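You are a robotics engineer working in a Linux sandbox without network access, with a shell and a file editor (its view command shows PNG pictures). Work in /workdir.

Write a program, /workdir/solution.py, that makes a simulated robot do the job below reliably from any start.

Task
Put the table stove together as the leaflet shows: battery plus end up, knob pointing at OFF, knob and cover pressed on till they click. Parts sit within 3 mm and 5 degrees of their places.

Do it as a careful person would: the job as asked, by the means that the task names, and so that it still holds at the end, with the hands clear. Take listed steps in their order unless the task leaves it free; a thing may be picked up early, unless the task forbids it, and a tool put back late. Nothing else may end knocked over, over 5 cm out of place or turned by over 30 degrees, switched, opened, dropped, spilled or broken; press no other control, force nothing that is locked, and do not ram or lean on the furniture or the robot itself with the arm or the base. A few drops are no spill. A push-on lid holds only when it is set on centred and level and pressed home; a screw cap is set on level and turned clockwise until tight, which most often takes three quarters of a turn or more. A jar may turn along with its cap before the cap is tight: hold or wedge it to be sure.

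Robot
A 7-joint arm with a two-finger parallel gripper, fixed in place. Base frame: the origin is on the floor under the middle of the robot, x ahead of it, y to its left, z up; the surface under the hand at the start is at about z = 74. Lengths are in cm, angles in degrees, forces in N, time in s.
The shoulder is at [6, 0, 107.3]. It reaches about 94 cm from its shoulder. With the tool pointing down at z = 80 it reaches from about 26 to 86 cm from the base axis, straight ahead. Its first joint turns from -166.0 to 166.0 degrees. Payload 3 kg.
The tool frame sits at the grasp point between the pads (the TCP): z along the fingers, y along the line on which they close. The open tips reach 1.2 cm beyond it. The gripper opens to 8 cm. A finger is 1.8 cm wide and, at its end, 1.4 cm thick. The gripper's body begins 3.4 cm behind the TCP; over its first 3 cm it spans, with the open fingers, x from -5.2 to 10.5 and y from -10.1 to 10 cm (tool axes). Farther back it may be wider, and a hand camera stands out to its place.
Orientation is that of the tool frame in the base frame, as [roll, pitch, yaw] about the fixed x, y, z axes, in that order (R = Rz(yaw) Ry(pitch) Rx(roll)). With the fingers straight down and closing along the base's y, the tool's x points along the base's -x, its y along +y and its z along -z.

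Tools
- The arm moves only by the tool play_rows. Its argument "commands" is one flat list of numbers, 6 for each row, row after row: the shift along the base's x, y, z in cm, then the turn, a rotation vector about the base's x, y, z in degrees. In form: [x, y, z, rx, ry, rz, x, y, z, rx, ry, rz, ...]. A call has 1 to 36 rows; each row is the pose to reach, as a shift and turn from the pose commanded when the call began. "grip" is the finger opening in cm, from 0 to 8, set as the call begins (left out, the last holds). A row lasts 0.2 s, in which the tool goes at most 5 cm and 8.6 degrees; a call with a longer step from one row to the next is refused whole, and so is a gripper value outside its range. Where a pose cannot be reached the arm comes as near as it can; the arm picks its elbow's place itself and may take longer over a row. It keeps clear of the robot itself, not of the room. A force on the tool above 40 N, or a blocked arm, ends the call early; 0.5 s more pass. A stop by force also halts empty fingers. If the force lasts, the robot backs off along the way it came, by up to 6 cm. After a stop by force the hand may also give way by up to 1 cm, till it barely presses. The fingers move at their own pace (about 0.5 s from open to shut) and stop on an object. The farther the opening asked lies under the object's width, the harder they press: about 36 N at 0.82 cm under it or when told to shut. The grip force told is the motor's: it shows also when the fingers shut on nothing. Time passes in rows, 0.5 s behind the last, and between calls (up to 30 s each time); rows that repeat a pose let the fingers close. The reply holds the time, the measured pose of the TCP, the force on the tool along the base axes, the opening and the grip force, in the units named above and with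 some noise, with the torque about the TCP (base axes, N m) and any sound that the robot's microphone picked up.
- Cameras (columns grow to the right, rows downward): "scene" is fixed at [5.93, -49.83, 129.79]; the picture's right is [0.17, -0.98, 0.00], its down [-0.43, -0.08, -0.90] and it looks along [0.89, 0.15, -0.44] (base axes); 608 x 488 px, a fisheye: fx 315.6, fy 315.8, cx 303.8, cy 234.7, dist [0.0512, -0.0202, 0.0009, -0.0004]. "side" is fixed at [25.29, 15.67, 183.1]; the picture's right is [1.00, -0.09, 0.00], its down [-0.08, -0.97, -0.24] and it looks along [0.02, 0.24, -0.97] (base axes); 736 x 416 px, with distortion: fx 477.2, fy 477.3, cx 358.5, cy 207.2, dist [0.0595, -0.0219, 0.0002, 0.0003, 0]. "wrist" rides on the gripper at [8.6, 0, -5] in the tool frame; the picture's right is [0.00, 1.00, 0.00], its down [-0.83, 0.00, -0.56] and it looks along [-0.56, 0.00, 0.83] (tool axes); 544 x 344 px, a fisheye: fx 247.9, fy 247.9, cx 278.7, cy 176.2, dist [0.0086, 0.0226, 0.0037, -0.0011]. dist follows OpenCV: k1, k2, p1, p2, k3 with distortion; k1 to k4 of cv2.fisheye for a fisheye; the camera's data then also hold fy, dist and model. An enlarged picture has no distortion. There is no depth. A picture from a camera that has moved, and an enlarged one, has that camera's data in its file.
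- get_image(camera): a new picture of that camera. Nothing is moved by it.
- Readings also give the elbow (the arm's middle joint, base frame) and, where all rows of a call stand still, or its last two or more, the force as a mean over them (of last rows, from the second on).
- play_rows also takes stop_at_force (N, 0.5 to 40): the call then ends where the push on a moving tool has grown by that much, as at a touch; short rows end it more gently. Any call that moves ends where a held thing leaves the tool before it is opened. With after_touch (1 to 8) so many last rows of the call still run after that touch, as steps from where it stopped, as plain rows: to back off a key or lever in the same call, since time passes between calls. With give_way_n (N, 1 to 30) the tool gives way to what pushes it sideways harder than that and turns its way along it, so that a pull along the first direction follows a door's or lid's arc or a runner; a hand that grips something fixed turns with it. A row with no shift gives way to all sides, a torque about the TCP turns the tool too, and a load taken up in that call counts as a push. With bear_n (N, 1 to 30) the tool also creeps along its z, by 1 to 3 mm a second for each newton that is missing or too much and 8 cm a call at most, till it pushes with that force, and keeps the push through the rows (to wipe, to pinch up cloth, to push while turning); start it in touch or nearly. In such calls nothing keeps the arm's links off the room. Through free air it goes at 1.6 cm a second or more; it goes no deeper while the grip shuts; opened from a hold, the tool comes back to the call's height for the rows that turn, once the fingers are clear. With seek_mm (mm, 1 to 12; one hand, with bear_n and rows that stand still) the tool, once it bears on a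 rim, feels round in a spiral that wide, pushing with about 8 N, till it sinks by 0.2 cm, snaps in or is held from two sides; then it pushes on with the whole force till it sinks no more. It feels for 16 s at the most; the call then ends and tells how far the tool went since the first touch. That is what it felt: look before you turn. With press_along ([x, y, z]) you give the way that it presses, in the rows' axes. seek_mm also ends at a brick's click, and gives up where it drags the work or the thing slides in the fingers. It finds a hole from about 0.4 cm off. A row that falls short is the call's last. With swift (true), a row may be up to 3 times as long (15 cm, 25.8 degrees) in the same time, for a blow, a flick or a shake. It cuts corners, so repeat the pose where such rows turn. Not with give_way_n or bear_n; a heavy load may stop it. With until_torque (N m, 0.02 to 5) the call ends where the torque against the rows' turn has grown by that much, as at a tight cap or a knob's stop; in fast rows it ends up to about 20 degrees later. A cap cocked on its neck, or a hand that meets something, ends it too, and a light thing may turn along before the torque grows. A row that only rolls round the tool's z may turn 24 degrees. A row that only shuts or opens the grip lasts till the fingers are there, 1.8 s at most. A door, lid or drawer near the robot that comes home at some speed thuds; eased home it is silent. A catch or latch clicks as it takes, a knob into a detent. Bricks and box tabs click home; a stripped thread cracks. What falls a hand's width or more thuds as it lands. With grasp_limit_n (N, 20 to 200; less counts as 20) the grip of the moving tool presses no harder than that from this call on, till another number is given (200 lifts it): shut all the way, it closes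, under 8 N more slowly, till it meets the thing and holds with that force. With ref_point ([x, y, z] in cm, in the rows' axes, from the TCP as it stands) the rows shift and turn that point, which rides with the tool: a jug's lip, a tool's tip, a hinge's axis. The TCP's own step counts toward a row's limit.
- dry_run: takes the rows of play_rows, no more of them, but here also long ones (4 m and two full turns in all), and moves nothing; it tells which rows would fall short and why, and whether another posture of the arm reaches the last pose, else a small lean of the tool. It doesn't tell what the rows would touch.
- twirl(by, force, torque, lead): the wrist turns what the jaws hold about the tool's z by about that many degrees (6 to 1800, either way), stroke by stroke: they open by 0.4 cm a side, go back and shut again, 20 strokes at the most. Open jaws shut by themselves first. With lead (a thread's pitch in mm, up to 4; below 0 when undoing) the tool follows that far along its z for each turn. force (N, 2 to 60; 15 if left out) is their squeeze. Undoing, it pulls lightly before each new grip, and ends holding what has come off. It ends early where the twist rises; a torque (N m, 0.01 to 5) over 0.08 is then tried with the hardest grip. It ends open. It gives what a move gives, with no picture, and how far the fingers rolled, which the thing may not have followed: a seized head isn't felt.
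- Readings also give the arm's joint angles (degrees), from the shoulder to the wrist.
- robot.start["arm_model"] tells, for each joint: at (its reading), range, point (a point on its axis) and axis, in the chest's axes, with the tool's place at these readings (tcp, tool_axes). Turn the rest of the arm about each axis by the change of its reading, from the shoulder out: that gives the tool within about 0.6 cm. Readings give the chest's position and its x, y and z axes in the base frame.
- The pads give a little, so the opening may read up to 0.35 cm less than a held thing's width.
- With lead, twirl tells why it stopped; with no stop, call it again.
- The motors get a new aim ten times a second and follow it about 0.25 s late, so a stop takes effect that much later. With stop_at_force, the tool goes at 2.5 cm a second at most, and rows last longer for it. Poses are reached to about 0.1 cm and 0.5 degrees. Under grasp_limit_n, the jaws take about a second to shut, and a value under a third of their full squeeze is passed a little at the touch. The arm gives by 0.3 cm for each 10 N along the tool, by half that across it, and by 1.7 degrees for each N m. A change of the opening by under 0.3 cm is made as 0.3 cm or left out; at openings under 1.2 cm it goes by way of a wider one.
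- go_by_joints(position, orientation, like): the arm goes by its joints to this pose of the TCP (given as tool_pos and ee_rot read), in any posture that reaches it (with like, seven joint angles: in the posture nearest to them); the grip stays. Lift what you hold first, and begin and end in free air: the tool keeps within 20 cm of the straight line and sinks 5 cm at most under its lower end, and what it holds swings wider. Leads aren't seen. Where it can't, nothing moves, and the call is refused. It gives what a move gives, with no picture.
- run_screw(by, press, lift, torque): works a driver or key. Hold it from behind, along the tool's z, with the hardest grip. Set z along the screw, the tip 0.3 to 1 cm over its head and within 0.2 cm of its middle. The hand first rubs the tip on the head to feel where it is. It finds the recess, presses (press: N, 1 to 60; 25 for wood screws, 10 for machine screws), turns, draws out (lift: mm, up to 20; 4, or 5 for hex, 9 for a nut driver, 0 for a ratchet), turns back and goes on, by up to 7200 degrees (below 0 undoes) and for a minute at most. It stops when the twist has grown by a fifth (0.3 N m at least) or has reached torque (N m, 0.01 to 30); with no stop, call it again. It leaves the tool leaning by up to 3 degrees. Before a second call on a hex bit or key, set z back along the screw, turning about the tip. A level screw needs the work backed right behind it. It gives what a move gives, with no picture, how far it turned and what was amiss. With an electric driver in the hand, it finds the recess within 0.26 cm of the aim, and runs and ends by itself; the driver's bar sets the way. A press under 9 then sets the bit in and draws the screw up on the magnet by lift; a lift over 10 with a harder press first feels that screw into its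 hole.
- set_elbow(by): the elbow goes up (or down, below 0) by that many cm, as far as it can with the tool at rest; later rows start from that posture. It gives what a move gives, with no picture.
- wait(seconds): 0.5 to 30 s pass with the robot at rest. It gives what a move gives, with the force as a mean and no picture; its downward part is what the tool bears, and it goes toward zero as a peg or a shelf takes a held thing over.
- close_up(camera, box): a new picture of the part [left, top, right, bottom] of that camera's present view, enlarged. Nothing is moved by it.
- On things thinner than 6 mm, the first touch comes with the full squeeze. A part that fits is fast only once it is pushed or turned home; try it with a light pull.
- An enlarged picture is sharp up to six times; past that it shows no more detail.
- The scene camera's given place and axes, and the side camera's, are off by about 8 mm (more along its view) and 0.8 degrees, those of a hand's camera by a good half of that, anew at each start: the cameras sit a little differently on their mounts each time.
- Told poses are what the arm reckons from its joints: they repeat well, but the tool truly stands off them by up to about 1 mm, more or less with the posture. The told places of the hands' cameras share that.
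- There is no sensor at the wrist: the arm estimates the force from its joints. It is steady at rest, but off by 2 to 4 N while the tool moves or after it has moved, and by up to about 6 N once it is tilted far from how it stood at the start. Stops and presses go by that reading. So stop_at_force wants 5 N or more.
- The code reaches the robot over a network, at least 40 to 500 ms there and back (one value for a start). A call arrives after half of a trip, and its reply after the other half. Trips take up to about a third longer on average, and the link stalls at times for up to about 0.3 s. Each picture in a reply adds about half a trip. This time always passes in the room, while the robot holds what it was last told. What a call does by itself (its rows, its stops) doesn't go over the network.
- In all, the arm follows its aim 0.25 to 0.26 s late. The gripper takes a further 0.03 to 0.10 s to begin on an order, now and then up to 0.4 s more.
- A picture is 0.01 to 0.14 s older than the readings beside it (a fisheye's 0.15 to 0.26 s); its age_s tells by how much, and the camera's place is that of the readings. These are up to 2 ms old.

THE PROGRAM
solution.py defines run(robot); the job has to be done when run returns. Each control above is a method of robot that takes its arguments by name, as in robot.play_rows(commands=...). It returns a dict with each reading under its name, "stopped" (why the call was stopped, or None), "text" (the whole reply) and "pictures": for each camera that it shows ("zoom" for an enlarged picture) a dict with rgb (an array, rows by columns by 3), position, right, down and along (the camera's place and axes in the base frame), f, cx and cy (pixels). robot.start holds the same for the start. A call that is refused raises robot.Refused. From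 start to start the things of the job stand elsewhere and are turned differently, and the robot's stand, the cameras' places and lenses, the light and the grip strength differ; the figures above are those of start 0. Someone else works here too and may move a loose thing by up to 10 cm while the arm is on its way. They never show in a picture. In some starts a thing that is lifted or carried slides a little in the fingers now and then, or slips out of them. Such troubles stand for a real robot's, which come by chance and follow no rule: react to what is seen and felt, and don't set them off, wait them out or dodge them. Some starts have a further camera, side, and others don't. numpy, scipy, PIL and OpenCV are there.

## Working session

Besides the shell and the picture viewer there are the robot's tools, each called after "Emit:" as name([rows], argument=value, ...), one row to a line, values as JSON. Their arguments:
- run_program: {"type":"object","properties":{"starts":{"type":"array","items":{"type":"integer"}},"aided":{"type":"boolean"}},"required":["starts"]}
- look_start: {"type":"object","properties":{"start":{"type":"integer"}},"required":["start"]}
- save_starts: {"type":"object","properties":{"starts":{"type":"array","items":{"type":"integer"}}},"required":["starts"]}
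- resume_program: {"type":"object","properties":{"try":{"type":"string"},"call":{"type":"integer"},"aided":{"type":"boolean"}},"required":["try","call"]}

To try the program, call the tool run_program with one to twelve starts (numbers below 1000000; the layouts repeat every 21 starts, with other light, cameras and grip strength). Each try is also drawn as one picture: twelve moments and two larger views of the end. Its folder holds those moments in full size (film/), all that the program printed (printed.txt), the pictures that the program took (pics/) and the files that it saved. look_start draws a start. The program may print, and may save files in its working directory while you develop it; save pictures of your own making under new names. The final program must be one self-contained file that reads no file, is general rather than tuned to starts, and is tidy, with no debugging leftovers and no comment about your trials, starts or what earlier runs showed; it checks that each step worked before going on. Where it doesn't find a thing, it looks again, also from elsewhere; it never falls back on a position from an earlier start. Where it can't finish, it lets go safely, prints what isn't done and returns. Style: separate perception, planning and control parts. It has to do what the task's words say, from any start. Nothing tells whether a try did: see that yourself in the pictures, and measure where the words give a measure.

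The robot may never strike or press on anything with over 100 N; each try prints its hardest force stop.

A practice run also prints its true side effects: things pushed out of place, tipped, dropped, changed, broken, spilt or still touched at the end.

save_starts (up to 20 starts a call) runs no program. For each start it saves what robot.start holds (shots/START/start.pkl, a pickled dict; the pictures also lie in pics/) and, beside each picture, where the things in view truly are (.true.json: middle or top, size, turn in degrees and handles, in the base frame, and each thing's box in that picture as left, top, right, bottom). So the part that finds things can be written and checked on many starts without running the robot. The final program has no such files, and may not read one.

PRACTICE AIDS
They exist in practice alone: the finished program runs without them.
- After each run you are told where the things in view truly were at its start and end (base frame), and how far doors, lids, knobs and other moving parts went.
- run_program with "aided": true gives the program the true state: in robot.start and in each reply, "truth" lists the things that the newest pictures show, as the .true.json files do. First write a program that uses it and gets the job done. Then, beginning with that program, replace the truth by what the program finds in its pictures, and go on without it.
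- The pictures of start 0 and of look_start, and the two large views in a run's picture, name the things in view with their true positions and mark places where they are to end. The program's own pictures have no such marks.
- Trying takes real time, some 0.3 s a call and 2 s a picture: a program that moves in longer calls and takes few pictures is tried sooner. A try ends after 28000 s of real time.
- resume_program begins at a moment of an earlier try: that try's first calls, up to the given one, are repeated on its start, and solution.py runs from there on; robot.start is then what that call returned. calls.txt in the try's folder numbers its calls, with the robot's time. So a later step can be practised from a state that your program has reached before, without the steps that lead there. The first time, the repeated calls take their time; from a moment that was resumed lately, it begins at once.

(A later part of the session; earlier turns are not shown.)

```bash
cd /workdir; cat dev/src/50*.py dev/src/55*.py dev/src/60*.py
```

```text
# ======================================================================================
# Planning, part 1: what the arm can reach
# ======================================================================================


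def tool_pose(place, heading, pitch=0.0):
    """Fingers down with the camera looking towards heading; a pitch below 0 raises the camera."""
    return frame(place, Z * (heading + 180)) @ frame(turn=Y * pitch) @ frame(turn=X * 180)


def heading_of(tools):
    return np.degrees(np.arctan2(-tools[..., 0, 1], tools[..., 1, 1]))


class Kinematics:
    """The arm's joints, with the elbow kept up."""

    def __init__(self, start):
        model, chest = start["arm_model"], np.array(start["chest position"])
        self.zero = np.array(model["at"])
        self.limits = np.array(model["range"]).T
        self.points = np.array(model["point"]) + chest
        self.axes = unit(np.array(model["axis"]))
        self.tool = frame(np.array(model["tcp"]) + chest)
        self.tool[:3, :3] = Rotation.from_matrix(np.array(model["tool_axes"]).T).as_matrix()
        self.shoulder = self.points[0]

    def azimuth(self, places):
        return bearing((np.asarray(places) - self.shoulder).T)

    def radius(self, places):
        return norm((np.asarray(places) - self.shoulder)[..., :2], axis=-1)

    def place(self, azimuth, radius, height):
        return self.shoulder * (1, 1, 0) + heading_vector(azimuth) * radius + Z * height

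    def roll(self, tools):
        """About what the last joint reads at these tool poses."""
        middle = self.limits[:, 6].mean()
        return middle + wrap(self.azimuth(tools[..., :3, 3]) - heading_of(tools) - middle)

    def forward(self, joints):
        """Tool poses, joint axes and joint places for rows of joint angles."""
        chain = np.tile(np.eye(4), (len(joints), 1, 1))
        axes, points = [], []
        for axis, point, turns in zip(self.axes, self.points, (joints - self.zero).T):
            axes.append(chain[:, :3, :3] @ axis)
            points.append(chain[:, :3, :3] @ point + chain[:, :3, 3])
            link = np.tile(np.eye(4), (len(joints), 1, 1))
            link[:, :3, :3] = Rotation.from_rotvec(turns[:, None] * axis, degrees=True).as_matrix()
            link[:, :3, 3] = point - link[:, :3, :3] @ point
            chain = chain @ link
        return chain @ self.tool, np.stack(axes, 1), np.stack(points, 1)

    def solve(self, tools):
        """Joint angles for a stack of tool poses, and their room to the limits (below 0: no way)."""
        tools = np.asarray(tools)
        far = (self.radius(tools[:, :3, 3]) - 50) / 30
        joints = np.array([0, 15, 0, 125, 0, 40, 0]) + far[:, None] * (0, 35, 0, -55, 0, 15, 0)
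        joints[:, 0], joints[:, 6] = self.azimuth(tools[:, :3, 3]), self.roll(tools)
        ease = np.array([1, 1, 0.15, 1, 1, 1, 1])
        for damping in np.geomspace(0.1, 1e-4, 16):
            reached, axes, points = self.forward(joints)
            twist = Rotation.from_matrix(tools[:, :3, :3] @ reached[:, :3, :3].transpose(0, 2, 1))
            miss = np.hstack([(tools[:, :3, 3] - reached[:, :3, 3]) / 30, twist.as_rotvec()])
            effect = np.dstack([np.cross(axes, reached[:, None, :3, 3] - points) / 30, axes]) * ease[:, None]
            gram = effect.transpose(0, 2, 1) @ effect + damping * np.eye(6)
            step = (effect @ np.linalg.solve(gram, miss[..., None]))[..., 0] * ease
            joints = np.clip(joints + np.degrees(step).clip(-30, 30), *self.limits)
        room = np.minimum(joints - self.limits[0] - (0, 0, 0, 14, 0, 0, 0), self.limits[1] - joints).min(1)
        return joints, np.where(norm(miss, axis=1) < 0.004, room, -1.0)


# ======================================================================================
# Planning, part 2: the leaflet's steps and the ways to hold each part
# ======================================================================================


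@dataclass(eq=False)
class Step:
    """A part and its seat in the stove's frame, which it enters depth above its end."""

    shape: Shape
    seat: np.ndarray
    depth: float
    pressed: bool = False
    clicks: bool = False


STEPS = [
    Step(IGNITER, raised(frame(SPARK_SOCKET), 0.4), 1.4),
    Step(PROBE, raised(frame(PROBE_SOCKET), 0.4), 1.4),
    Step(HEAD, frame(Z * 0.4), 1.6),
    Step(PAN, frame(), 0.4),
    Step(RING, frame(Z * 3.8), 1.2),
    Step(CAP, frame(Z * 3.8), 1.2),
    *(Step(FIN, pose, 1.58) for pose in SLOTS),
    Step(BATTERY, raised(frame(WELL), -3.8), 5.2, pressed=True),
    Step(COVER, frame(WELL), 1.4, pressed=True, clicks=True),
    Step(KNOB, raised(frame(STEM, Z * 90), 0.2), 1.1, pressed=True, clicks=True),
]


@dataclass(eq=False)
class Grip:
    """The tool's pose in the frame of a part, the part's width there, and what speaks against it."""

    tool: np.ndarray
    width: float
    cost: float
    shallow: bool = False


def grips(tips, width, cost=0.0, at=(0, 0), headings=(0,)):
    """Grips from above at several pitches, with the fingertips reaching down to the height tips."""
    found = []
    for pitch in range(-40, 31, 10):
        height = tips + 1.2 * np.cos(np.radians(pitch)) + 0.9 * abs(np.sin(np.radians(pitch)))
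        found += [Grip(tool_pose((*at, height), heading, pitch), width, cost + abs(pitch) / 25)
                  for heading in headings]
    return found


GRIPS = {
    IGNITER: grips(1.75, 1.2) + grips(3.85, 0.24, 4),
    PROBE: grips(1.75, 1.2) + grips(3.8, 0.6, 4),
    HEAD: grips(1.9, 5.4) + grips(3.55, 2.8, 2),
    PAN: grips(0.8, 0.3, 0, (7.29, 0), (90, -90)) + grips(1.15, 0.3, 1, (7.29, 0), (90, -90)),
    RING: grips(0.25, 5.8),
    CAP: grips(1.42, 2.4),
    FIN: grips(5.55, 6.6, 0, (2.1, 0), (90, -90)) + grips(5.0, 0.5, 8, (0.3, 0), (0, 180)),
    BATTERY: grips(4.6, 3.3),
    COVER: grips(0.9, 5.0),
    KNOB: grips(0.25, 4.0, headings=range(0, 360, 15)),
}

# Where a fallen part can be pinched: a point, the closing line (None: any diameter), width and cost.
PINCHES = {
    IGNITER: [(Z * 2.4, None, 1.2, 0), (Z * 2.9, None, 1.2, 0.3)],
    PROBE: [(Z * 2.4, None, 1.2, 0), (Z * 2.9, None, 1.2, 0.3)],
    HEAD: [(Z * 2.75, None, 5.4, 0), (Z * 4.1, None, 2.8, 2), (Z * 0.7, None, 2.15, 2)],
    PAN: [],
    RING: [(Z * 0.55, None, 5.8, 0)],
    CAP: [(Z * 1.65, None, 2.4, 0), (Z * 0.5, None, 1.05, 2)],
    FIN: [((0, 0, 4.4), X, 2.4, 0), ((2.1, 0, 6.65), X, 6.6, 1.5), ((0, 0, 2.5), X, 2.4, 1), ((3, 0, 6.7), Z, 1.4, 3),
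          ((0, 0, 6.5), Y, 0.5, 4), ((4.3, 0, 6.9), Y, 0.5, 4), ((0, 0, 3.5), Y, 0.5, 4), ((0, 0, 0.9), Y, 0.5, 4)],
    BATTERY: [(Z * 4.0, None, 3.3, 0), (Z * 5.0, None, 3.3, 0.5), (Z * 2.5, None, 3.3, 0), (Z * 1.2, None, 3.3, 0.5)],
    COVER: [(Z * 1.8, None, 5.0, 0)],
    KNOB: [(Z * 0.65, None, 4.0, 0), (Z * 2.1, Y, 0.94, 2)],
}
PAD = lattice(np.linspace(-0.9, 0.9, 37), [0], np.linspace(-0.6, 1.2, 37))
SPINS = [frame(turn=Z * angle) for angle in range(0, 360, 15)]


def equivalents(shape, pose):
    """The poses in which a part looks as it does in this one."""
    return np.array([pose @ spin for spin in SPINS] if is_round(shape) else [pose])


def way_out(tool):
    """The steepest direction in which open fingers can leave a part."""
    return unit(Z - tool[..., :3, 1] * tool[..., 2:3, 1])


def grips_for(part):
    """The usual grips, and for a part that is not upright those that suit the way it lies."""
    found = list(GRIPS[part.shape])
    for point, line, width, cost in PINCHES[part.shape] if lean_of(part.pose) > 12 else ():
        line = unit(np.cross(part.pose[:3, 2] + X * 1e-6, Z)) if line is None else part.pose[:3, :3] @ line
        up = unit(Z - line * line[2])
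        for side, pitch, depth in lattice((1, -1), range(-60, 46, 5), (1.2, 0.8, 0.48, 0.16)) if up[2] > 0.7 else ():
            tool = np.eye(4)
            tool[:3, :3] = np.column_stack([np.cross(up, line * side), line * side, -up])
            tool = tool @ frame(turn=-Y * pitch)
            pad = apply(tool, PAD)
            spot = pad[abs(pad @ up - (pad @ up).min() - depth) < 0.06].mean(0)
            tool = inverse(part.pose) @ shifted(tool, apply(part.pose, point) - spot)
            found.append(Grip(tool, width, cost + 0.4 / depth + (pitch / 45) ** 2, depth < 0.3))
    return found


def offset_from(part, seat):
    """How far a part's foot or middle is from where it would be on its seat, and how far it is turned."""
    pose = inverse(seat) @ part.pose
    distance = max(norm(apply(pose, point) - point) for point in (np.zeros(3), part.shape.middle))
    return distance, lean_of(pose) if is_round(part.shape) else norm(turn_between(np.eye(4), pose))


# ======================================================================================
# Planning, part 3: grasps, view points and ways that keep clear of everything
# ======================================================================================

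LEAST_GAPS = np.array([0.07] * 2 + [0.2] * 2 + [0.25] * 6)
EASY_GAPS = np.array([0.5] * 2 + [1.0] * 2 + [2.5] * 6)
NO_WAY = 1000.0
HOVER = 8.0


class Setback(Exception):
    """Something did not go as planned; the step may be tried again."""


@dataclass
class Landing:
    """The pose that a held part is to take; the fingers open to opening when it is short of that."""

    pose: np.ndarray
    opening: float
    short: float = 0.0
    on_seat: bool = True


def spread_for(width, play):
    """The opening that leaves play at each side of a part."""
    return float(np.clip(width + 2 * play, 1.5, 8))


class Planner:
    def __init__(self, kinematics, world):
        self.kinematics, self.world = kinematics, world
        self.shunned = []

    def room_gap(self, points):
        """How far points are from the table top, the wall and the robot's own column."""
        gaps = np.minimum(points[..., 2] - TABLE, self.kinematics.radius(points) - 12)
        table = self.world.table
        return np.minimum(gaps, table.half[0] - 1.5 - apply(inverse(table.pose), points)[..., 0]) if table else gaps

    def room_gaps(self, tools, opening):
        """For each tool pose the gap between each box of the hand and the room."""
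        corners = np.einsum("tij,bcj->tbci", tools[:, :3, :3], hand_corners(opening))
        return self.room_gap(corners + tools[:, None, None, :3, 3]).min(2)

    def hand_gaps(self, tool, opening, things):
        """The gap at each box of the hand: a row for the room and one for each thing close by."""
        boxes, back = hand_boxes(opening), inverse(tool)
        middles, halves = boxes.mean(2), np.ptp(boxes, axis=2) / 2
        corners = apply(tool, hand_corners(opening))
        rows = [self.room_gap(corners).min(1)]
        low, high = corners.min((0, 1)) - 3, corners.max((0, 1)) + 3
        for thing in things:
            if norm(thing.middle - np.clip(thing.middle, low, high)) < thing.shape.reach:
                skin = thing.skin(1.0 if thing.shape is LEAFLET else 0.45)
                skin = apply(back, skin[skin[:, 2] > low[2]])
                skin = skin[(abs(skin - (2.7, 0, -10)) < (11, 14.5, 14)).all(1)].astype(np.float32)
                if len(skin):
                    beyond = np.maximum(abs(skin[:, None] - np.float32(middles)) - np.float32(halves), 0)
                    rows.append(np.sqrt(np.einsum("ijk,ijk->ij", beyond, beyond).min(0)) - (thing.shape is LEAFLET))
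        return np.array(rows)

    def reach_costs(self, tools):
        """What speaks against each tool pose on the part of the arm's joints and links."""
        joints, room = self.kinematics.solve(tools)
        places = self.kinematics.forward(joints)[2]
        links = np.concatenate([np.linspace(places[:, 3], places[:, 5], 6, axis=1), places[:, 6:]], 1)
        free = self.room_gap(links[:, 4:]).min(1) > 6
        leaflet = self.world.get(LEAFLET)
        if leaflet:
            free &= KDTree(leaflet.skin(1.0)).query(links)[0].min(1) > 10
        return np.where(free & (room > 3), 3 * np.maximum(1 - room / 25, 0) ** 2, NO_WAY)

    def best_station(self, tools, opening, things, biases=0.0, bound=NO_WAY):
        """Of poses for the tool to come down to, the cost and the number of the best one under bound."""
        costs = 8 * abs(tools[:, 2, 1]) + abs(self.kinematics.roll(tools) + 20) / 400 + biases
        for other in self.shunned:
            costs += [2.0 * is_near(tool, other, 3, 20) for tool in tools]
        costs[(tools[:, 2, 2] > -0.2) | (abs(tools[:, 2, 1]) > 0.72)] = NO_WAY
        costs[(self.room_gaps(tools, opening) < LEAST_GAPS).any(1)] = NO_WAY
        hovers, some, best = tools.copy(), costs < bound, (bound, None)
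        hovers[:, :3, 3] += way_out(tools) * HOVER
        if some.any():
            costs[some] += self.reach_costs(np.concatenate([tools[some], hovers[some]])).reshape(2, -1).max(0)
        for number in np.argsort(costs):
            crowding = 0.0
            for share in (0, 0.25, 0.55, 1):
                if costs[number] + crowding < best[0]:
                    gaps = self.hand_gaps(blend(tools[number], hovers[number], share), opening, things)
                    squeeze = (np.maximum(1 - gaps / EASY_GAPS, 0) ** 3).max(1).sum() * 3
                    crowding = max(crowding, squeeze if (gaps >= LEAST_GAPS).all() else NO_WAY)
            if costs[number] + crowding < best[0]:
                best = costs[number] + crowding, number
        return best

    def seating(self, part, grip, step, bound=NO_WAY):
        """The cost of bringing a held part to its seat, and how to (None if there is no way under bound)."""
        seat, others = self.world.get(STOVE).pose @ step.seat, self.world.without(part)
        poses, best = equivalents(part.shape, seat), (bound, None)
        for short, play in lattice((0, 0.35, 0.7, 1.6, 2.6), (0.45, 0.2)):
            extra, opening = 6 * short / step.depth + 2 * (play < 0.3), spread_for(grip.width, play)
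            if short <= max(step.depth - 0.45, 0) and extra < best[0]:
                cost, number = self.best_station(raised(poses @ grip.tool, short + 0.1), opening, others, extra, best[0])
                if number is not None:
                    best = cost, Landing(poses[number], opening, short)
        return best

    def parking(self, part, grip, place, bound=NO_WAY):
        """Like seating, for setting a part down at a place on the table, as upright as may be."""
        held, leans = inverse(grip.tool), abs(np.array(LEANS[part.shape]))
        tools, biases = [], []
        for rest in np.unique(leans):
            trials = [tool_pose((0, 0, 0), self.kinematics.azimuth(place), pitch) for pitch in range(-75, 50)]
            misses = np.array([abs(lean_of(tool @ held) - rest) for tool in trials])
            for number in np.flatnonzero((misses < 13) & (np.rint(misses) % 4 == 0) | (misses == misses.min())):
                skin = apply(trials[number] @ held, part.shape.skin(0.3))
                tool = shifted(trials[number], -np.append(skin.mean(0)[:2], skin[:, 2].min()))
                tools += [shifted(spin @ tool, place) for spin in SPINS[::2]]
                biases += [rest / 8 + misses[number] / 2] * len(SPINS[::2])
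        opening = spread_for(grip.width, 0.9)
        cost, number = self.best_station(raised(np.array(tools), 0.1), opening, self.world.without(part),
                                         np.array(biases), bound)
        return cost, None if number is None else Landing(tools[number] @ held, opening, on_seat=False)

    def free_place(self, part):
        """A place on the table with much room round it, well within reach and not far from the part."""
        places = self.world.table.places(2.0, 8)
        taken = KDTree(np.vstack([thing.skin(1.0)[:, :2] for thing in self.world.without(part)]))
        worth = np.minimum(taken.query(places[:, :2])[0], 17) + np.minimum(self.world.table.inset(places), 14)
        worth -= np.maximum(abs(self.kinematics.radius(places) - 52) - 10, 0) / 2
        return places[(worth - norm(places - part.middle, axis=1) / 25).argmax()]

    def landing(self, part, grip, step):
        """Where to take a held part: to its seat, or else to the table for a better grip."""
        landing = self.seating(part, grip, step)[1] or self.parking(part, grip, self.free_place(part))[1]
        if not landing:
            raise Setback(f"there is no room to set the {part.shape.name} down")
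        return landing

    def grasp(self, part, step):
        """The grip, the part's matching pose and the opening that serve best to bring it on its way."""
        poses, options = equivalents(part.shape, part.pose), []
        for grip in grips_for(part):
            best = NO_WAY, None
            for play, extra in ((0.9, 0), (0.4, 1), (0.2, 3)):
                opening = spread_for(grip.width, play)
                cost, number = self.best_station(poses @ grip.tool, opening, self.world.things, extra + grip.cost, best[0])
                if number is not None:
                    best = cost, (grip, poses[number], opening)
            options.append(best)
        for plan, goal in ((self.seating, step), (self.parking, self.free_place(part))):
            best = NO_WAY, None
            for cost, option in sorted(options, key=lambda entry: entry[0]):
                if cost < best[0]:
                    more, landing = plan(part, option[0], goal, best[0] - cost)
                    best = (cost + more, option) if landing else best
            if best[1]:
                return best[1]
        raise Setback(f"there is no room to take the {part.shape.name}")

    def view_point(self, points, distance, mount, earlier):
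        """A tool pose from which the camera sees the points, from another side than the earlier views."""
        target, tools, biases = points.mean(0), [], []
        things = self.world.without(self.world.held)
        for extra, swing, pitch in lattice((0, 8, 16), span(160, 20), (-25, -10, 10, 25)):
            tool = tool_pose((0, 0, 0), self.kinematics.azimuth(target) + swing, pitch)
            tools.append(shifted(tool, target - apply(tool @ mount, Z * (distance + extra))))
            apart = min([norm((tool @ mount)[:3, 2] - unit(target - view.eye)) for view in earlier], default=1)
            biases.append(extra / 8 + abs(swing) / 90 + abs(pitch + 10) / 30 + 10 * max(0.55 - apart, 0))
        costs, best = self.reach_costs(np.array(tools)) + biases, (NO_WAY, None)
        for number in np.argsort(costs):
            if costs[number] < best[0] and self.hand_gaps(tools[number], 8, things).min() > 2.5:
                eye = (tools[number] @ mount)[:3, 3]
                cost = costs[number] + 6 * np.any([thing.hides(points, eye) for thing in things], axis=0).mean()
                best = (cost, tools[number]) if cost < best[0] else best
        if best[1] is None:
            raise Setback("there is no place to look from")
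        return best[1]

    def way(self, start, end, opening):
        """Tool poses up from start and across to end, or to above end where things close by are tall.

        The way stays over everything that someone might have pushed into it, and a carried part
        keeps over the bare table as far as it can.
        """
        load = self.world.held
        things = self.world.without(load)
        carried = apply(inverse(start), load.skin(1.0)) if load else np.array([Z * 1.5])
        obstacles = KDTree(np.vstack([thing.skin(1.0) for thing in things]))
        around, under = Relief([thing for thing in things if thing.shape is not LEAFLET], 12), Relief(things, 3)
        hang = max(pose[2, 3] - apply(pose, carried)[:, 2].min() for pose in (start, end))
        aside = unit(np.cross(Z, (end - start)[:3, 3])) * min(norm((end - start)[:2, 3]) / 25, 1)
        options = []
        for bow in (0, 8, -8, 16, -16):
            path = self.crossing(start, end, TABLE, bow * aside)[:, :3, 3]
            risk = (under.at(path) > TABLE).sum() + np.maximum(1 - self.world.table.inset(path) / 12, 0).sum() * 4
            for lift in (2, 4, 6.5, 10, 15, 21, 28):
                cost = lift + abs(bow) / 6 + (risk if load else 0)
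                options.append((cost, max(around.at(path).max(), TABLE + 4) + lift + hang, bow))
        for _, height, bow in sorted(options):
            tools = self.crossing(start, end, height, bow * aside)
            if (obstacles.query(np.vstack([apply(tool, carried) for tool in tools]))[0].min() > 1.5
                    and all(self.hand_gaps(tool, opening, things).min() > 1.5 for tool in tools)
                    and self.reach_costs(tools).max() < NO_WAY):
                return tools
        raise Setback("there is no clear way")

    def crossing(self, start, end, height, bow):
        """Poses from over start to over end, no lower than height, bulging sideways by bow."""
        kinematics, ends = self.kinematics, np.array([start, end])
        rolls, places = kinematics.roll(ends), np.maximum(ends[:, :3, 3], (-np.inf, -np.inf, height))
        leans = [frame(turn=-Z * heading_of(pose)) @ pose for pose in ends]
        count = int(max((norm(places[1] - places[0]) + norm(bow)) / 3, np.ptp(rolls) / 6)) + 2
        tools = []
        for share in np.linspace(0, 1, count):
            place = places[0] + share * (places[1] - places[0]) + 4 * share * (1 - share) * bow
            heading = kinematics.azimuth(place) - rolls[0] - share * (rolls[1] - rolls[0])
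            tools.append(frame(turn=Z * heading) @ blend(*leans, share))
            tools[-1][:3, 3] = place
        return np.array(tools)
```

```bash
cd /workdir; cat dev/src/70*.py dev/src/80*.py dev/src/90*.py; cat dev/x_debug.py dev/t_plan.py dev/all.sh dev/ed.py
```

```text
# ======================================================================================
# Control: moving the arm and working the fingers
# ======================================================================================


def subdivided(poses, shift, turn):
    """The poses after the first, with more between them so that no step is longer than given."""
    steps = []
    for start, end in zip(poses, poses[1:]):
        count = int(max(norm(end[:3, 3] - start[:3, 3]) / shift, norm(turn_between(start, end)) / turn)) + 1
        steps += [blend(start, end, (i + 1) / count) for i in range(count)]
    return steps


class Arm:
    """Moves the tool through absolute poses and keeps the newest readings."""

    def __init__(self, robot):
        self.robot = robot
        self.note(robot.start)
        self.aim = self.tool

    def note(self, reply):
        self.tool = frame(reply["tool_pos"])
        self.tool[:3, :3] = Rotation.from_euler("xyz", reply["ee_rot"], degrees=True).as_matrix()
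        self.opening = reply["gripper_width"]
        self.force = np.array(reply["force"])
        self.reply = reply

    def play(self, poses, **options):
        """One call of rows. Returns why it was stopped, or None."""
        rows = [[*(pose[:3, 3] - self.aim[:3, 3]), *turn_between(self.aim, pose)] for pose in poses]
        self.note(self.robot.play_rows(commands=np.round(rows, 4).ravel().tolist(), **options))
        stopped = self.reply["stopped"]
        if not stopped:
            self.aim = poses[-1]
        else:
            self.aim = self.stop_on([self.aim, *poses]) if "row's line" in stopped else self.tool
        return stopped

    def stop_on(self, path):
        """The commanded pose after a stop: on the path, as far along as the tool got."""
        poses = np.array(subdivided(path, 0.04, 0.2))
        gaps = norm((poses - self.tool) * (10, 10, 10, 1), axis=(1, 2))
        return poses[gaps.argmin()] if gaps.min() < 0.8 else self.tool

    def follow(self, poses, pace=4.0, rest=0, **options):
        rows = subdivided([self.aim, *poses], pace, 7.5)
        rows += rows[-1:] * rest
        for first in range(0, len(rows), 22):
            stopped = self.play(rows[first:first + 22], **options)
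            if stopped:
                return stopped
        return None

    def go(self, poses, pace=4.0, **options):
        """Follows poses through free air."""
        stopped = self.follow(poses, pace, rest=3, **options)
        if stopped or not is_near(self.tool, poses[-1], 0.5, 2.5):
            self.aim = self.tool
            raise Setback(f"the arm did not get through ({stopped or 'it fell short'})")

    def close_in(self, goal):
        """Goes gently to a pose close by, and takes out what the tool then still misses of it."""
        self.go([goal], 0.5, stop_at_force=8)
        miss = (goal - self.tool)[:3, 3]
        if norm(miss) > 0.1:
            self.aim = shifted(self.aim, -0.6 * miss)
            self.go([goal])

    def wait(self, seconds=0.5):
        self.note(self.robot.wait(seconds=seconds))

    def set_fingers(self, opening):
        self.play([self.aim] * 4, grip=opening)


# ======================================================================================
# Looking round: perception that needs the arm to move
# ======================================================================================

UPRIGHT = np.eye(4)
LOOSE_PARTS = (PAN, RING, BATTERY, CAP, COVER, KNOB, HEAD, PROBE, IGNITER)


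class Scout:
    """Finds the things and keeps the world up to date."""

    def __init__(self, arm, camera, planner, world):
        self.arm, self.camera, self.planner, self.world = arm, camera, planner, world
        self.kinematics = planner.kinematics

    def stand_at(self, azimuth, radius=36.0):
        """Goes high over everything to a place from which the camera looks outward."""
        goal = tool_pose(self.kinematics.place(azimuth, radius, TABLE + 38), azimuth)
        middle = (self.arm.aim + goal)[:3, 3] / 2
        bow = heading_vector(self.kinematics.azimuth(middle)) * max(radius - self.kinematics.radius(middle), 0)
        self.arm.go(self.planner.crossing(self.arm.aim, goal, TABLE + 31, bow))

    def panorama(self, azimuths, radius=36.0):
        """A wide view and two sharper ones from each stop."""
        box, views = self.camera.box, []
        for azimuth in sorted(azimuths, reverse=bool(self.kinematics.azimuth(self.arm.aim[:3, 3]) > np.mean(azimuths))):
            self.stand_at(azimuth, radius)
            views.append(self.camera.take(box(0, -4, 37), box(0, -19, 21.5), box(0, 12, 18.5)))
        return [stop[0] for stop in views], [view for stop in views for view in stop[1:]]

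    def find_stove(self):
        ahead = self.kinematics.azimuth(self.arm.tool[:3, 3])
        for swing in (0, -25, 25, -50, 50, -70, 70):
            self.stand_at(ahead + swing)
            view, = self.camera.take(self.camera.box(0, -4, 37))
            places = self.kinematics.place(ahead + swing, 55, TABLE + PLATE) + lattice(*[span(42, 0.3)] * 2, [0])
            for _, base in hunt([view], BURNER_BASE, [UPRIGHT], places, 0.3, self.world)[:2]:
                turns = spun(STOVE, UPRIGHT, 0.6)
                for _, pose in sweep(view, STOVE, turns, base.pose[None, :3, 3], 0.5, np.ones_like(view.rgb[..., 0])):
                    stove = Thing(STOVE, pose)
                    if fit([view], stove, [], (1, 1, 0.5, 0.5, 0.5, 2)) > 0.5:
                        return stove
        raise Setback("the stove is nowhere to be seen")

    def survey(self):
        """Finds the table and all things on it, and measures the camera's place on the way."""
        camera, world = self.camera, self.world
        stove = self.find_stove()
        tool = self.arm.tool
        wide, sharp = self.panorama(self.kinematics.azimuth(stove.middle) + np.linspace(-52, 48, 6))
        pad_view = overlaid(wide)
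        for _ in range(2):
            mount = mount_from_pads(pad_view)
            for view in [pad_view, *wide, *sharp]:
                view.set_mount(mount)
        pose = tool @ mount @ inverse(tool @ camera.mount) @ stove.pose
        stove.pose = frame((*pose[:2, 3], TABLE + PLATE), Z * bearing(pose[:3, 0]))
        for reaches in ((14, 8), (4, 2)):
            camera.mount = calibrate(pad_view, wide + sharp, stove, reaches)
        fit(wide + sharp, stove, [])
        world.table = table = find_table(wide, self.kinematics.shoulder)
        world.things.append(stove)
        stand = hunt(wide, STAND, spun(STAND, UPRIGHT, 0.6), table.places(0.6, 6), 0.6, world)[0][1]
        world.things += [stand, *(Thing(FIN, stand.pose @ holder) for holder in HOLDERS)]
        facing = spun(LEAFLET, UPRIGHT, 1.2, bearing(table.pose[:3, 0]) - 90, 40)
        world.things.append(hunt(wide, LEAFLET, facing, table.places(1.0, 8), 1.0, world)[0][1])
        for shape in LOOSE_PARTS:
            rests = [UPRIGHT] if is_round(shape) else spun(shape, UPRIGHT, 0.6)
            views = sharp + wide if shape is PAN else sharp
            world.things.append(hunt(views, shape, rests, world.vacant(table.places(0.2)), 0.2, world)[0][1])

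    def look_at(self, thing, reach, axes=None, margin=1.2):
        """Fits a thing to a close picture from where the hand is; returns its likeness."""
        views = self.camera.take(self.camera.box_round(thing.skin(1.0), margin))
        return track(views, thing, self.world.without(thing), reach, axes)

    def look_at_stove(self, seat):
        """Fits the stove so that it is most exact at the seat; returns its likeness."""
        stove, camera = self.world.get(STOVE), self.camera
        centre = apply(stove.pose, (*seat[:2, 3], 1))
        views = camera.take(camera.box(0, -4, 37), camera.box_round(centre, 5.5))
        return fit(views, stove, self.world.without(stove), (0.3, 0.3, 0.05, 0.05, 0.05, 0.5), (7, 3, 2), frame(centre))


# ======================================================================================
# The job
# ======================================================================================

IN_HAND = (0.8, 0.04, 0.8, 3, 14, 4)
SEATED = (0.3, 0.3, 0.6, 2, 2, 3)


def standing_play(shape):
    return 1.2, 1.2, 0.04, 0.1, 0.1, 0.01 if is_round(shape) else 12


class Job:
    def __init__(self, robot):
        self.world = World()
        self.arm = Arm(robot)
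        self.planner = Planner(Kinematics(robot.start), self.world)
        self.scout = Scout(self.arm, Camera(robot, self.arm), self.planner, self.world)
        self.fitted = {}

    def seat(self, step):
        return self.world.get(STOVE).pose @ step.seat

    def travel(self, goal, load=None):
        self.arm.go(self.planner.way(self.arm.aim, goal, self.arm.opening, load))

    def pick(self, step, part):
        arm = self.arm
        grip, part.pose, opening = self.planner.grasp(part, raised(self.seat(step), step.short), [])
        self.travel(raised(part.pose @ grip.tool, HOVER))
        arm.set_fingers(opening)
        if self.scout.look_at(part, standing_play(part.shape)) < 0.25:
            self.scout.stand_at(self.planner.kinematics.azimuth(part.middle)); self.scout.camera.take(self.scout.camera.box(0,-4,37))
            t = min([t for t in _R[0].truth if t['name'].endswith(part.shape.name)], key=lambda t: norm(t['centre'] - part.middle)); print('MOVED', part.shape.name, t['centre'] - part.middle)
            if norm(t['centre'] - part.middle) < 1: raise Setback('gone')
            part.pose = shifted(part.pose, (t['centre'] - part.middle) * (1, 1, 0))
            return self.pick(step, part)
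        arm.close_in(part.pose @ grip.tool)
        self.scout.look_at(part, standing_play(part.shape))
        arm.set_fingers(0)
        part.pose = shifted(part.pose, arm.tool[:3, 1] * (inverse(part.pose @ grip.tool) @ arm.tool)[1, 3])
        self.scout.look_at(part, IN_HAND, arm.tool)
        held = inverse(arm.tool) @ part.pose
        arm.go([raised(arm.aim, 3)], 0.6)
        part.pose = arm.tool @ held
        self.scout.look_at(part, IN_HAND, arm.tool)
        return Grip(inverse(part.pose) @ arm.tool, grip.width, 0)

    def place(self, step, part, grip):
        arm = self.arm
        seat = inverse(self.world.get(STOVE).pose) @ self.planner.landing(part, grip, raised(self.seat(step), step.short + 0.1))[1]
        seat = raised(seat, -0.1)
        stove = self.world.get(STOVE)
        hover = max(step.depth - step.short + 3, 6.5 * (part.shape is PAN))
        self.travel(raised(stove.pose @ seat @ grip.tool, hover), part)
        part.pose = arm.tool @ inverse(grip.tool)
        self.scout.look_at(part, IN_HAND, arm.tool)
        grip.tool = inverse(part.pose) @ arm.tool
        if self.scout.look_at_stove(seat) < 0.3:
            t = next(t for t in _R[0].truth if t['name'] == 'table stove'); print('STOVE MOVED', part.shape.name)
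            stove.pose = frame((*t['centre'][:2], 79), Z * t['yaw']) @ frame((-3.5, -1.3, 0))
            for s, p in self.fitted.items(): p.pose = self.seat(s)
            return self.place(step, part, grip)
        goal = stove.pose @ seat @ grip.tool
        entry = step.depth - step.short + 0.4
        arm.close_in(raised(goal, entry))
        arm.follow([raised(arm.aim, -entry - 0.1)], 0.12, stop_at_force=7)
        print('   gap', (arm.tool - goal)[:3, 3].round(2))
        if step.clicks:
            arm.follow([raised(arm.aim, -2)], 0.06, stop_at_force=24)
            print('   gap', (arm.tool - goal)[:3, 3].round(2))
            arm.follow([raised(arm.aim, max(0, arm.force[2]) * 0.03)], 0.3)
        arm.set_fingers(spread_for(grip.width, 0.45))
        arm.go([raised(arm.aim, HOVER)], 1.0)
        part.pose = self.seat(step)
        self.scout.look_at(part, SEATED)

    def run(self):
        self.scout.survey()
        for step in STEPS:
            part = next(thing for thing in self.world.things if thing.shape is step.shape and thing not in self.fitted.values())
            try: self.place(step, part, self.pick(step, part))
            except Setback as e:
                print('SETBACK', part.shape.name, e); self.arm.set_fingers(min(8,self.arm.opening+1.5)); self.arm.go([raised(self.arm.aim, 8)]); part.pose = self.seat(step)
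            self.fitted[step] = part


def run(robot):
    Job(robot).run()


# ---- development only ----
import sys as _sys, time as _time, os as _os, pickle as _pickle
np.set_printoptions(precision=2, suppress=True, linewidth=200)
_log = open('trace.txt', 'w', buffering=1); _N = [0, 0]; _print = print
def print(*a): _print(*a, file=_log); (str(a[0]).startswith(' ') or _print(*a))
class _Rob:
    def __init__(s, r): s.r = r; s.start = r.start; s.Refused = r.Refused; s.truth = []
    def __getattr__(s, n):
        def f(**k):
            r = getattr(s.r, n)(**k); _N[0] += 1
            if r.get('truth'): s.truth = r['truth']
            if n == 'play_rows' or (n == 'wait' and any('sound' in x or 'heard' in x for x in r)):
                o = {a: b for a, b in k.items() if a != 'commands'}
                ex = {a: b for a, b in r.items() if a not in ('t', 'tool_pos', 'ee_rot', 'force', 'wrist_torque', 'gripper_width', 'grip_force', 'joint angles', 'elbow', 'chest position', 'chest axes', 'text', 'pictures', 'truth') and b and 'mean' not in a and 'joints allow' not in a and 'stopped in' not in a}
                if 'stopped' in ex: ex['stopped'] = ex['stopped'].replace('the force on the tool changed by as much as was asked', 'FORCE').replace("the commanded pose now lies on the row's line, as far along as the tool got", 'LINE').replace('stopped in ', '')
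                print(f" > {_N[0]} t={r['t']:.0f} n={len(k.get('commands', [])) // 6}", o or '', np.array(r['tool_pos']), 'F', np.round(r['force'], 1), 'w', r['gripper_width'], r['grip_force'], ex or '')
            return r
        return f
def _overlay(views, thing, screens):
    _os.makedirs('ov', exist_ok=True)
    for k, s in enumerate(sightings_of(views, thing, screens)):
        im = (255 * (s.view.bytes[..., ::-1] / 255) ** .7).astype(np.uint8).copy(); s.match(thing.pose, 3)
        for u, o in zip(s.outline(thing.pose)[0], s.agrees(thing.pose)): cv2.circle(im, tuple(np.round(u * 8).astype(int).tolist()), 8, (0, 255, 0) if o else (0, 0, 255), -1, cv2.LINE_AA, 3)
        cv2.imwrite(f'ov/{_N[0]:03d}_{k}.jpg', im)
def _spy(fn, only=None):
    def g(views, thing, screens, *a, **k):
        if _N[1] or _sys._getframe(1).f_code.co_name in ('hunt',): return fn(views, thing, screens, *a, **k)
        _N[1] = 1; p = thing.pose; r = fn(views, thing, screens, *a, **k); _N[1] = 0; T = views[0].tool
        tr = [t for t in _R[0].truth if thing.shape.name in t['name'] and (t['name'] != 'battery cover' or thing.shape is COVER) and (t['name'] != 'stove knob' or thing.shape is KNOB)]
        mid = apply(thing.pose, (3.5, 1.3, -1.5)) if thing.shape is STOVE else thing.middle
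        tr = min(tr, key=lambda t: norm(mid - t['centre'])) if tr else None
        print(f"  L {_N[0]} {thing.shape.name} {r:.2f} moved(tool)", (thing.pose - p)[:3, 3] @ T[:3, :3], (turn_between(p, thing.pose) @ T[:3, :3]).round(1), *(('err', mid - tr['centre'], 'yaw', tr['yaw'], 'tilt', tr['tilt'], round(lean_of(thing.pose), 1)) if tr else ()))
        _overlay(views[:2], thing, screens)
        with open('looks.pkl', 'ab') as f: _pickle.dump(dict(n=_N[0], fn=fn.__name__, name=thing.shape.name, before=p, after=thing.pose, args=a, r=r, truth=tr, screens=[(s.shape.name, s.pose) for s in screens],
            views=[dict(png=cv2.imencode('.png', v.bytes)[1], f=v.focal, cx=v.centre[0] + .5, cy=v.centre[1] + .5, tool=v.tool, opening=v.opening, mount=inverse(v.tool) @ v.pose) for v in views[:3]]), f)
        return r
    return g
track = _spy(track); fit = _spy(fit); _R = []; _run = run
def _timed(cls, name):
    fn = getattr(cls, name)
    def g(*a, **k):
        t = _time.process_time(); r = fn(*a, **k); t = _time.process_time() - t
        if name == 'grasp':
            T = r[1] @ r[0].tool; print(f"  G {a[1].shape.name} cost {r[0].cost:.1f} w {r[0].width} open {r[2]:.1f} roll {a[0].kinematics.roll(T):.0f} pitch {np.degrees(np.arcsin(-T[2,0])):.0f} ({t:.1f}s)")
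        elif t > 3: print(f'  T {name} {t:.1f}s')
        return r
    setattr(cls, name, g)
_timed(Planner, 'grasp'); _timed(Planner, 'way'); _timed(Scout, 'survey')
def run(robot):
    _R.append(_Rob(robot)); t = _time.time(); _run(_R[0]); print(f'real {_time.time() - t:.0f}s cpu {_time.process_time():.0f}s')
from data import *
def world_of(D):
    W=World(); W.table=find_table(D.views('wide'),np.array([6.,0,0]))
    W.things=[Thing(k,D.pose(n)) for n,k in KINDS.items()]; W.things+=[Thing(FIN,W.get(STAND).pose@h) for h in HOLDERS]
    return W,Planner(Kinematics(D.start),W)
def pitch(T): return np.degrees(np.arctan2(-T[2,0],-T[2,2]))
if __name__=='__main__':
  for i in map(int,sys.argv[1:]):
    D=Data(i); W,P=world_of(D); used=[]; o=f'{i:2d}'; t0=time.time(); at=tool_pose(P.kinematics.place(P.kinematics.azimuth(W.get(STOVE).middle),36,112),0)
    for st in STEPS:
        part=next(t for t in W.things if t.shape is st.shape and t not in used); used.append(part)
        try:
            g,part.pose,op=P.grasp(part,st); T=part.pose@g.tool; w1=P.way(at,raised(T,HOVER),op); L=P.landing(part,g,st); W.held=part; part.pose=raised(part.pose,3)
            w=P.way(raised(T,3),raised(L.pose@g.tool,st.depth+2.5),g.width); at=raised(L.pose@g.tool,8)
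            if g.cost>.9 or op-g.width<1.3 or L.short>(.7 if st.shape is BATTERY else 0) or not L.on_seat or w[-1][2,3]>98 or w1[-1][2,3]>96: o+=f' {st.shape.name.split()[-1]}(c{g.cost:.1f} p{pitch(T):.0f} play{(op-g.width)/2:.1f} s{L.short} {"" if L.on_seat else "PARK"} h{w1[-1][2,3]:.0f}/{w[-1][2,3]:.0f})'
        except Setback as e: o+=f' !!{st.shape.name}: {e}'
        part.pose=W.get(STOVE).pose@st.seat; W.held=None
    print(o,f'{time.time()-t0:.0f}s',flush=True)
#!/bin/bash
cd /workdir/dev; export OMP_NUM_THREADS=1 OPENBLAS_NUM_THREADS=1; rm -f /workdir/tmp/fp/*
python $1 $(seq 0 2 20) > /tmp/o1 2>&1 & python $1 $(seq 1 2 20) > /tmp/o2 2>&1; wait; sort -n /tmp/o1 /tmp/o2
def sub(f,a,b):
    f='/workdir/dev/'+(f if '.' in f else __import__('glob').glob(f'src/{f}*',root_dir='/workdir/dev')[0]); s=open(f).read(); assert a in s,(f,a); open(f,'w').write(s.replace(a,b,1))
def between(f,a,b,new):
    f='/workdir/dev/'+(f if '.' in f else __import__('glob').glob(f'src/{f}*',root_dir='/workdir/dev')[0]); s=open(f).read(); i=s.index(a); j=s.index(b,i+1) if b else len(s); open(f,'w').write(s[:i]+new+s[j:])
```

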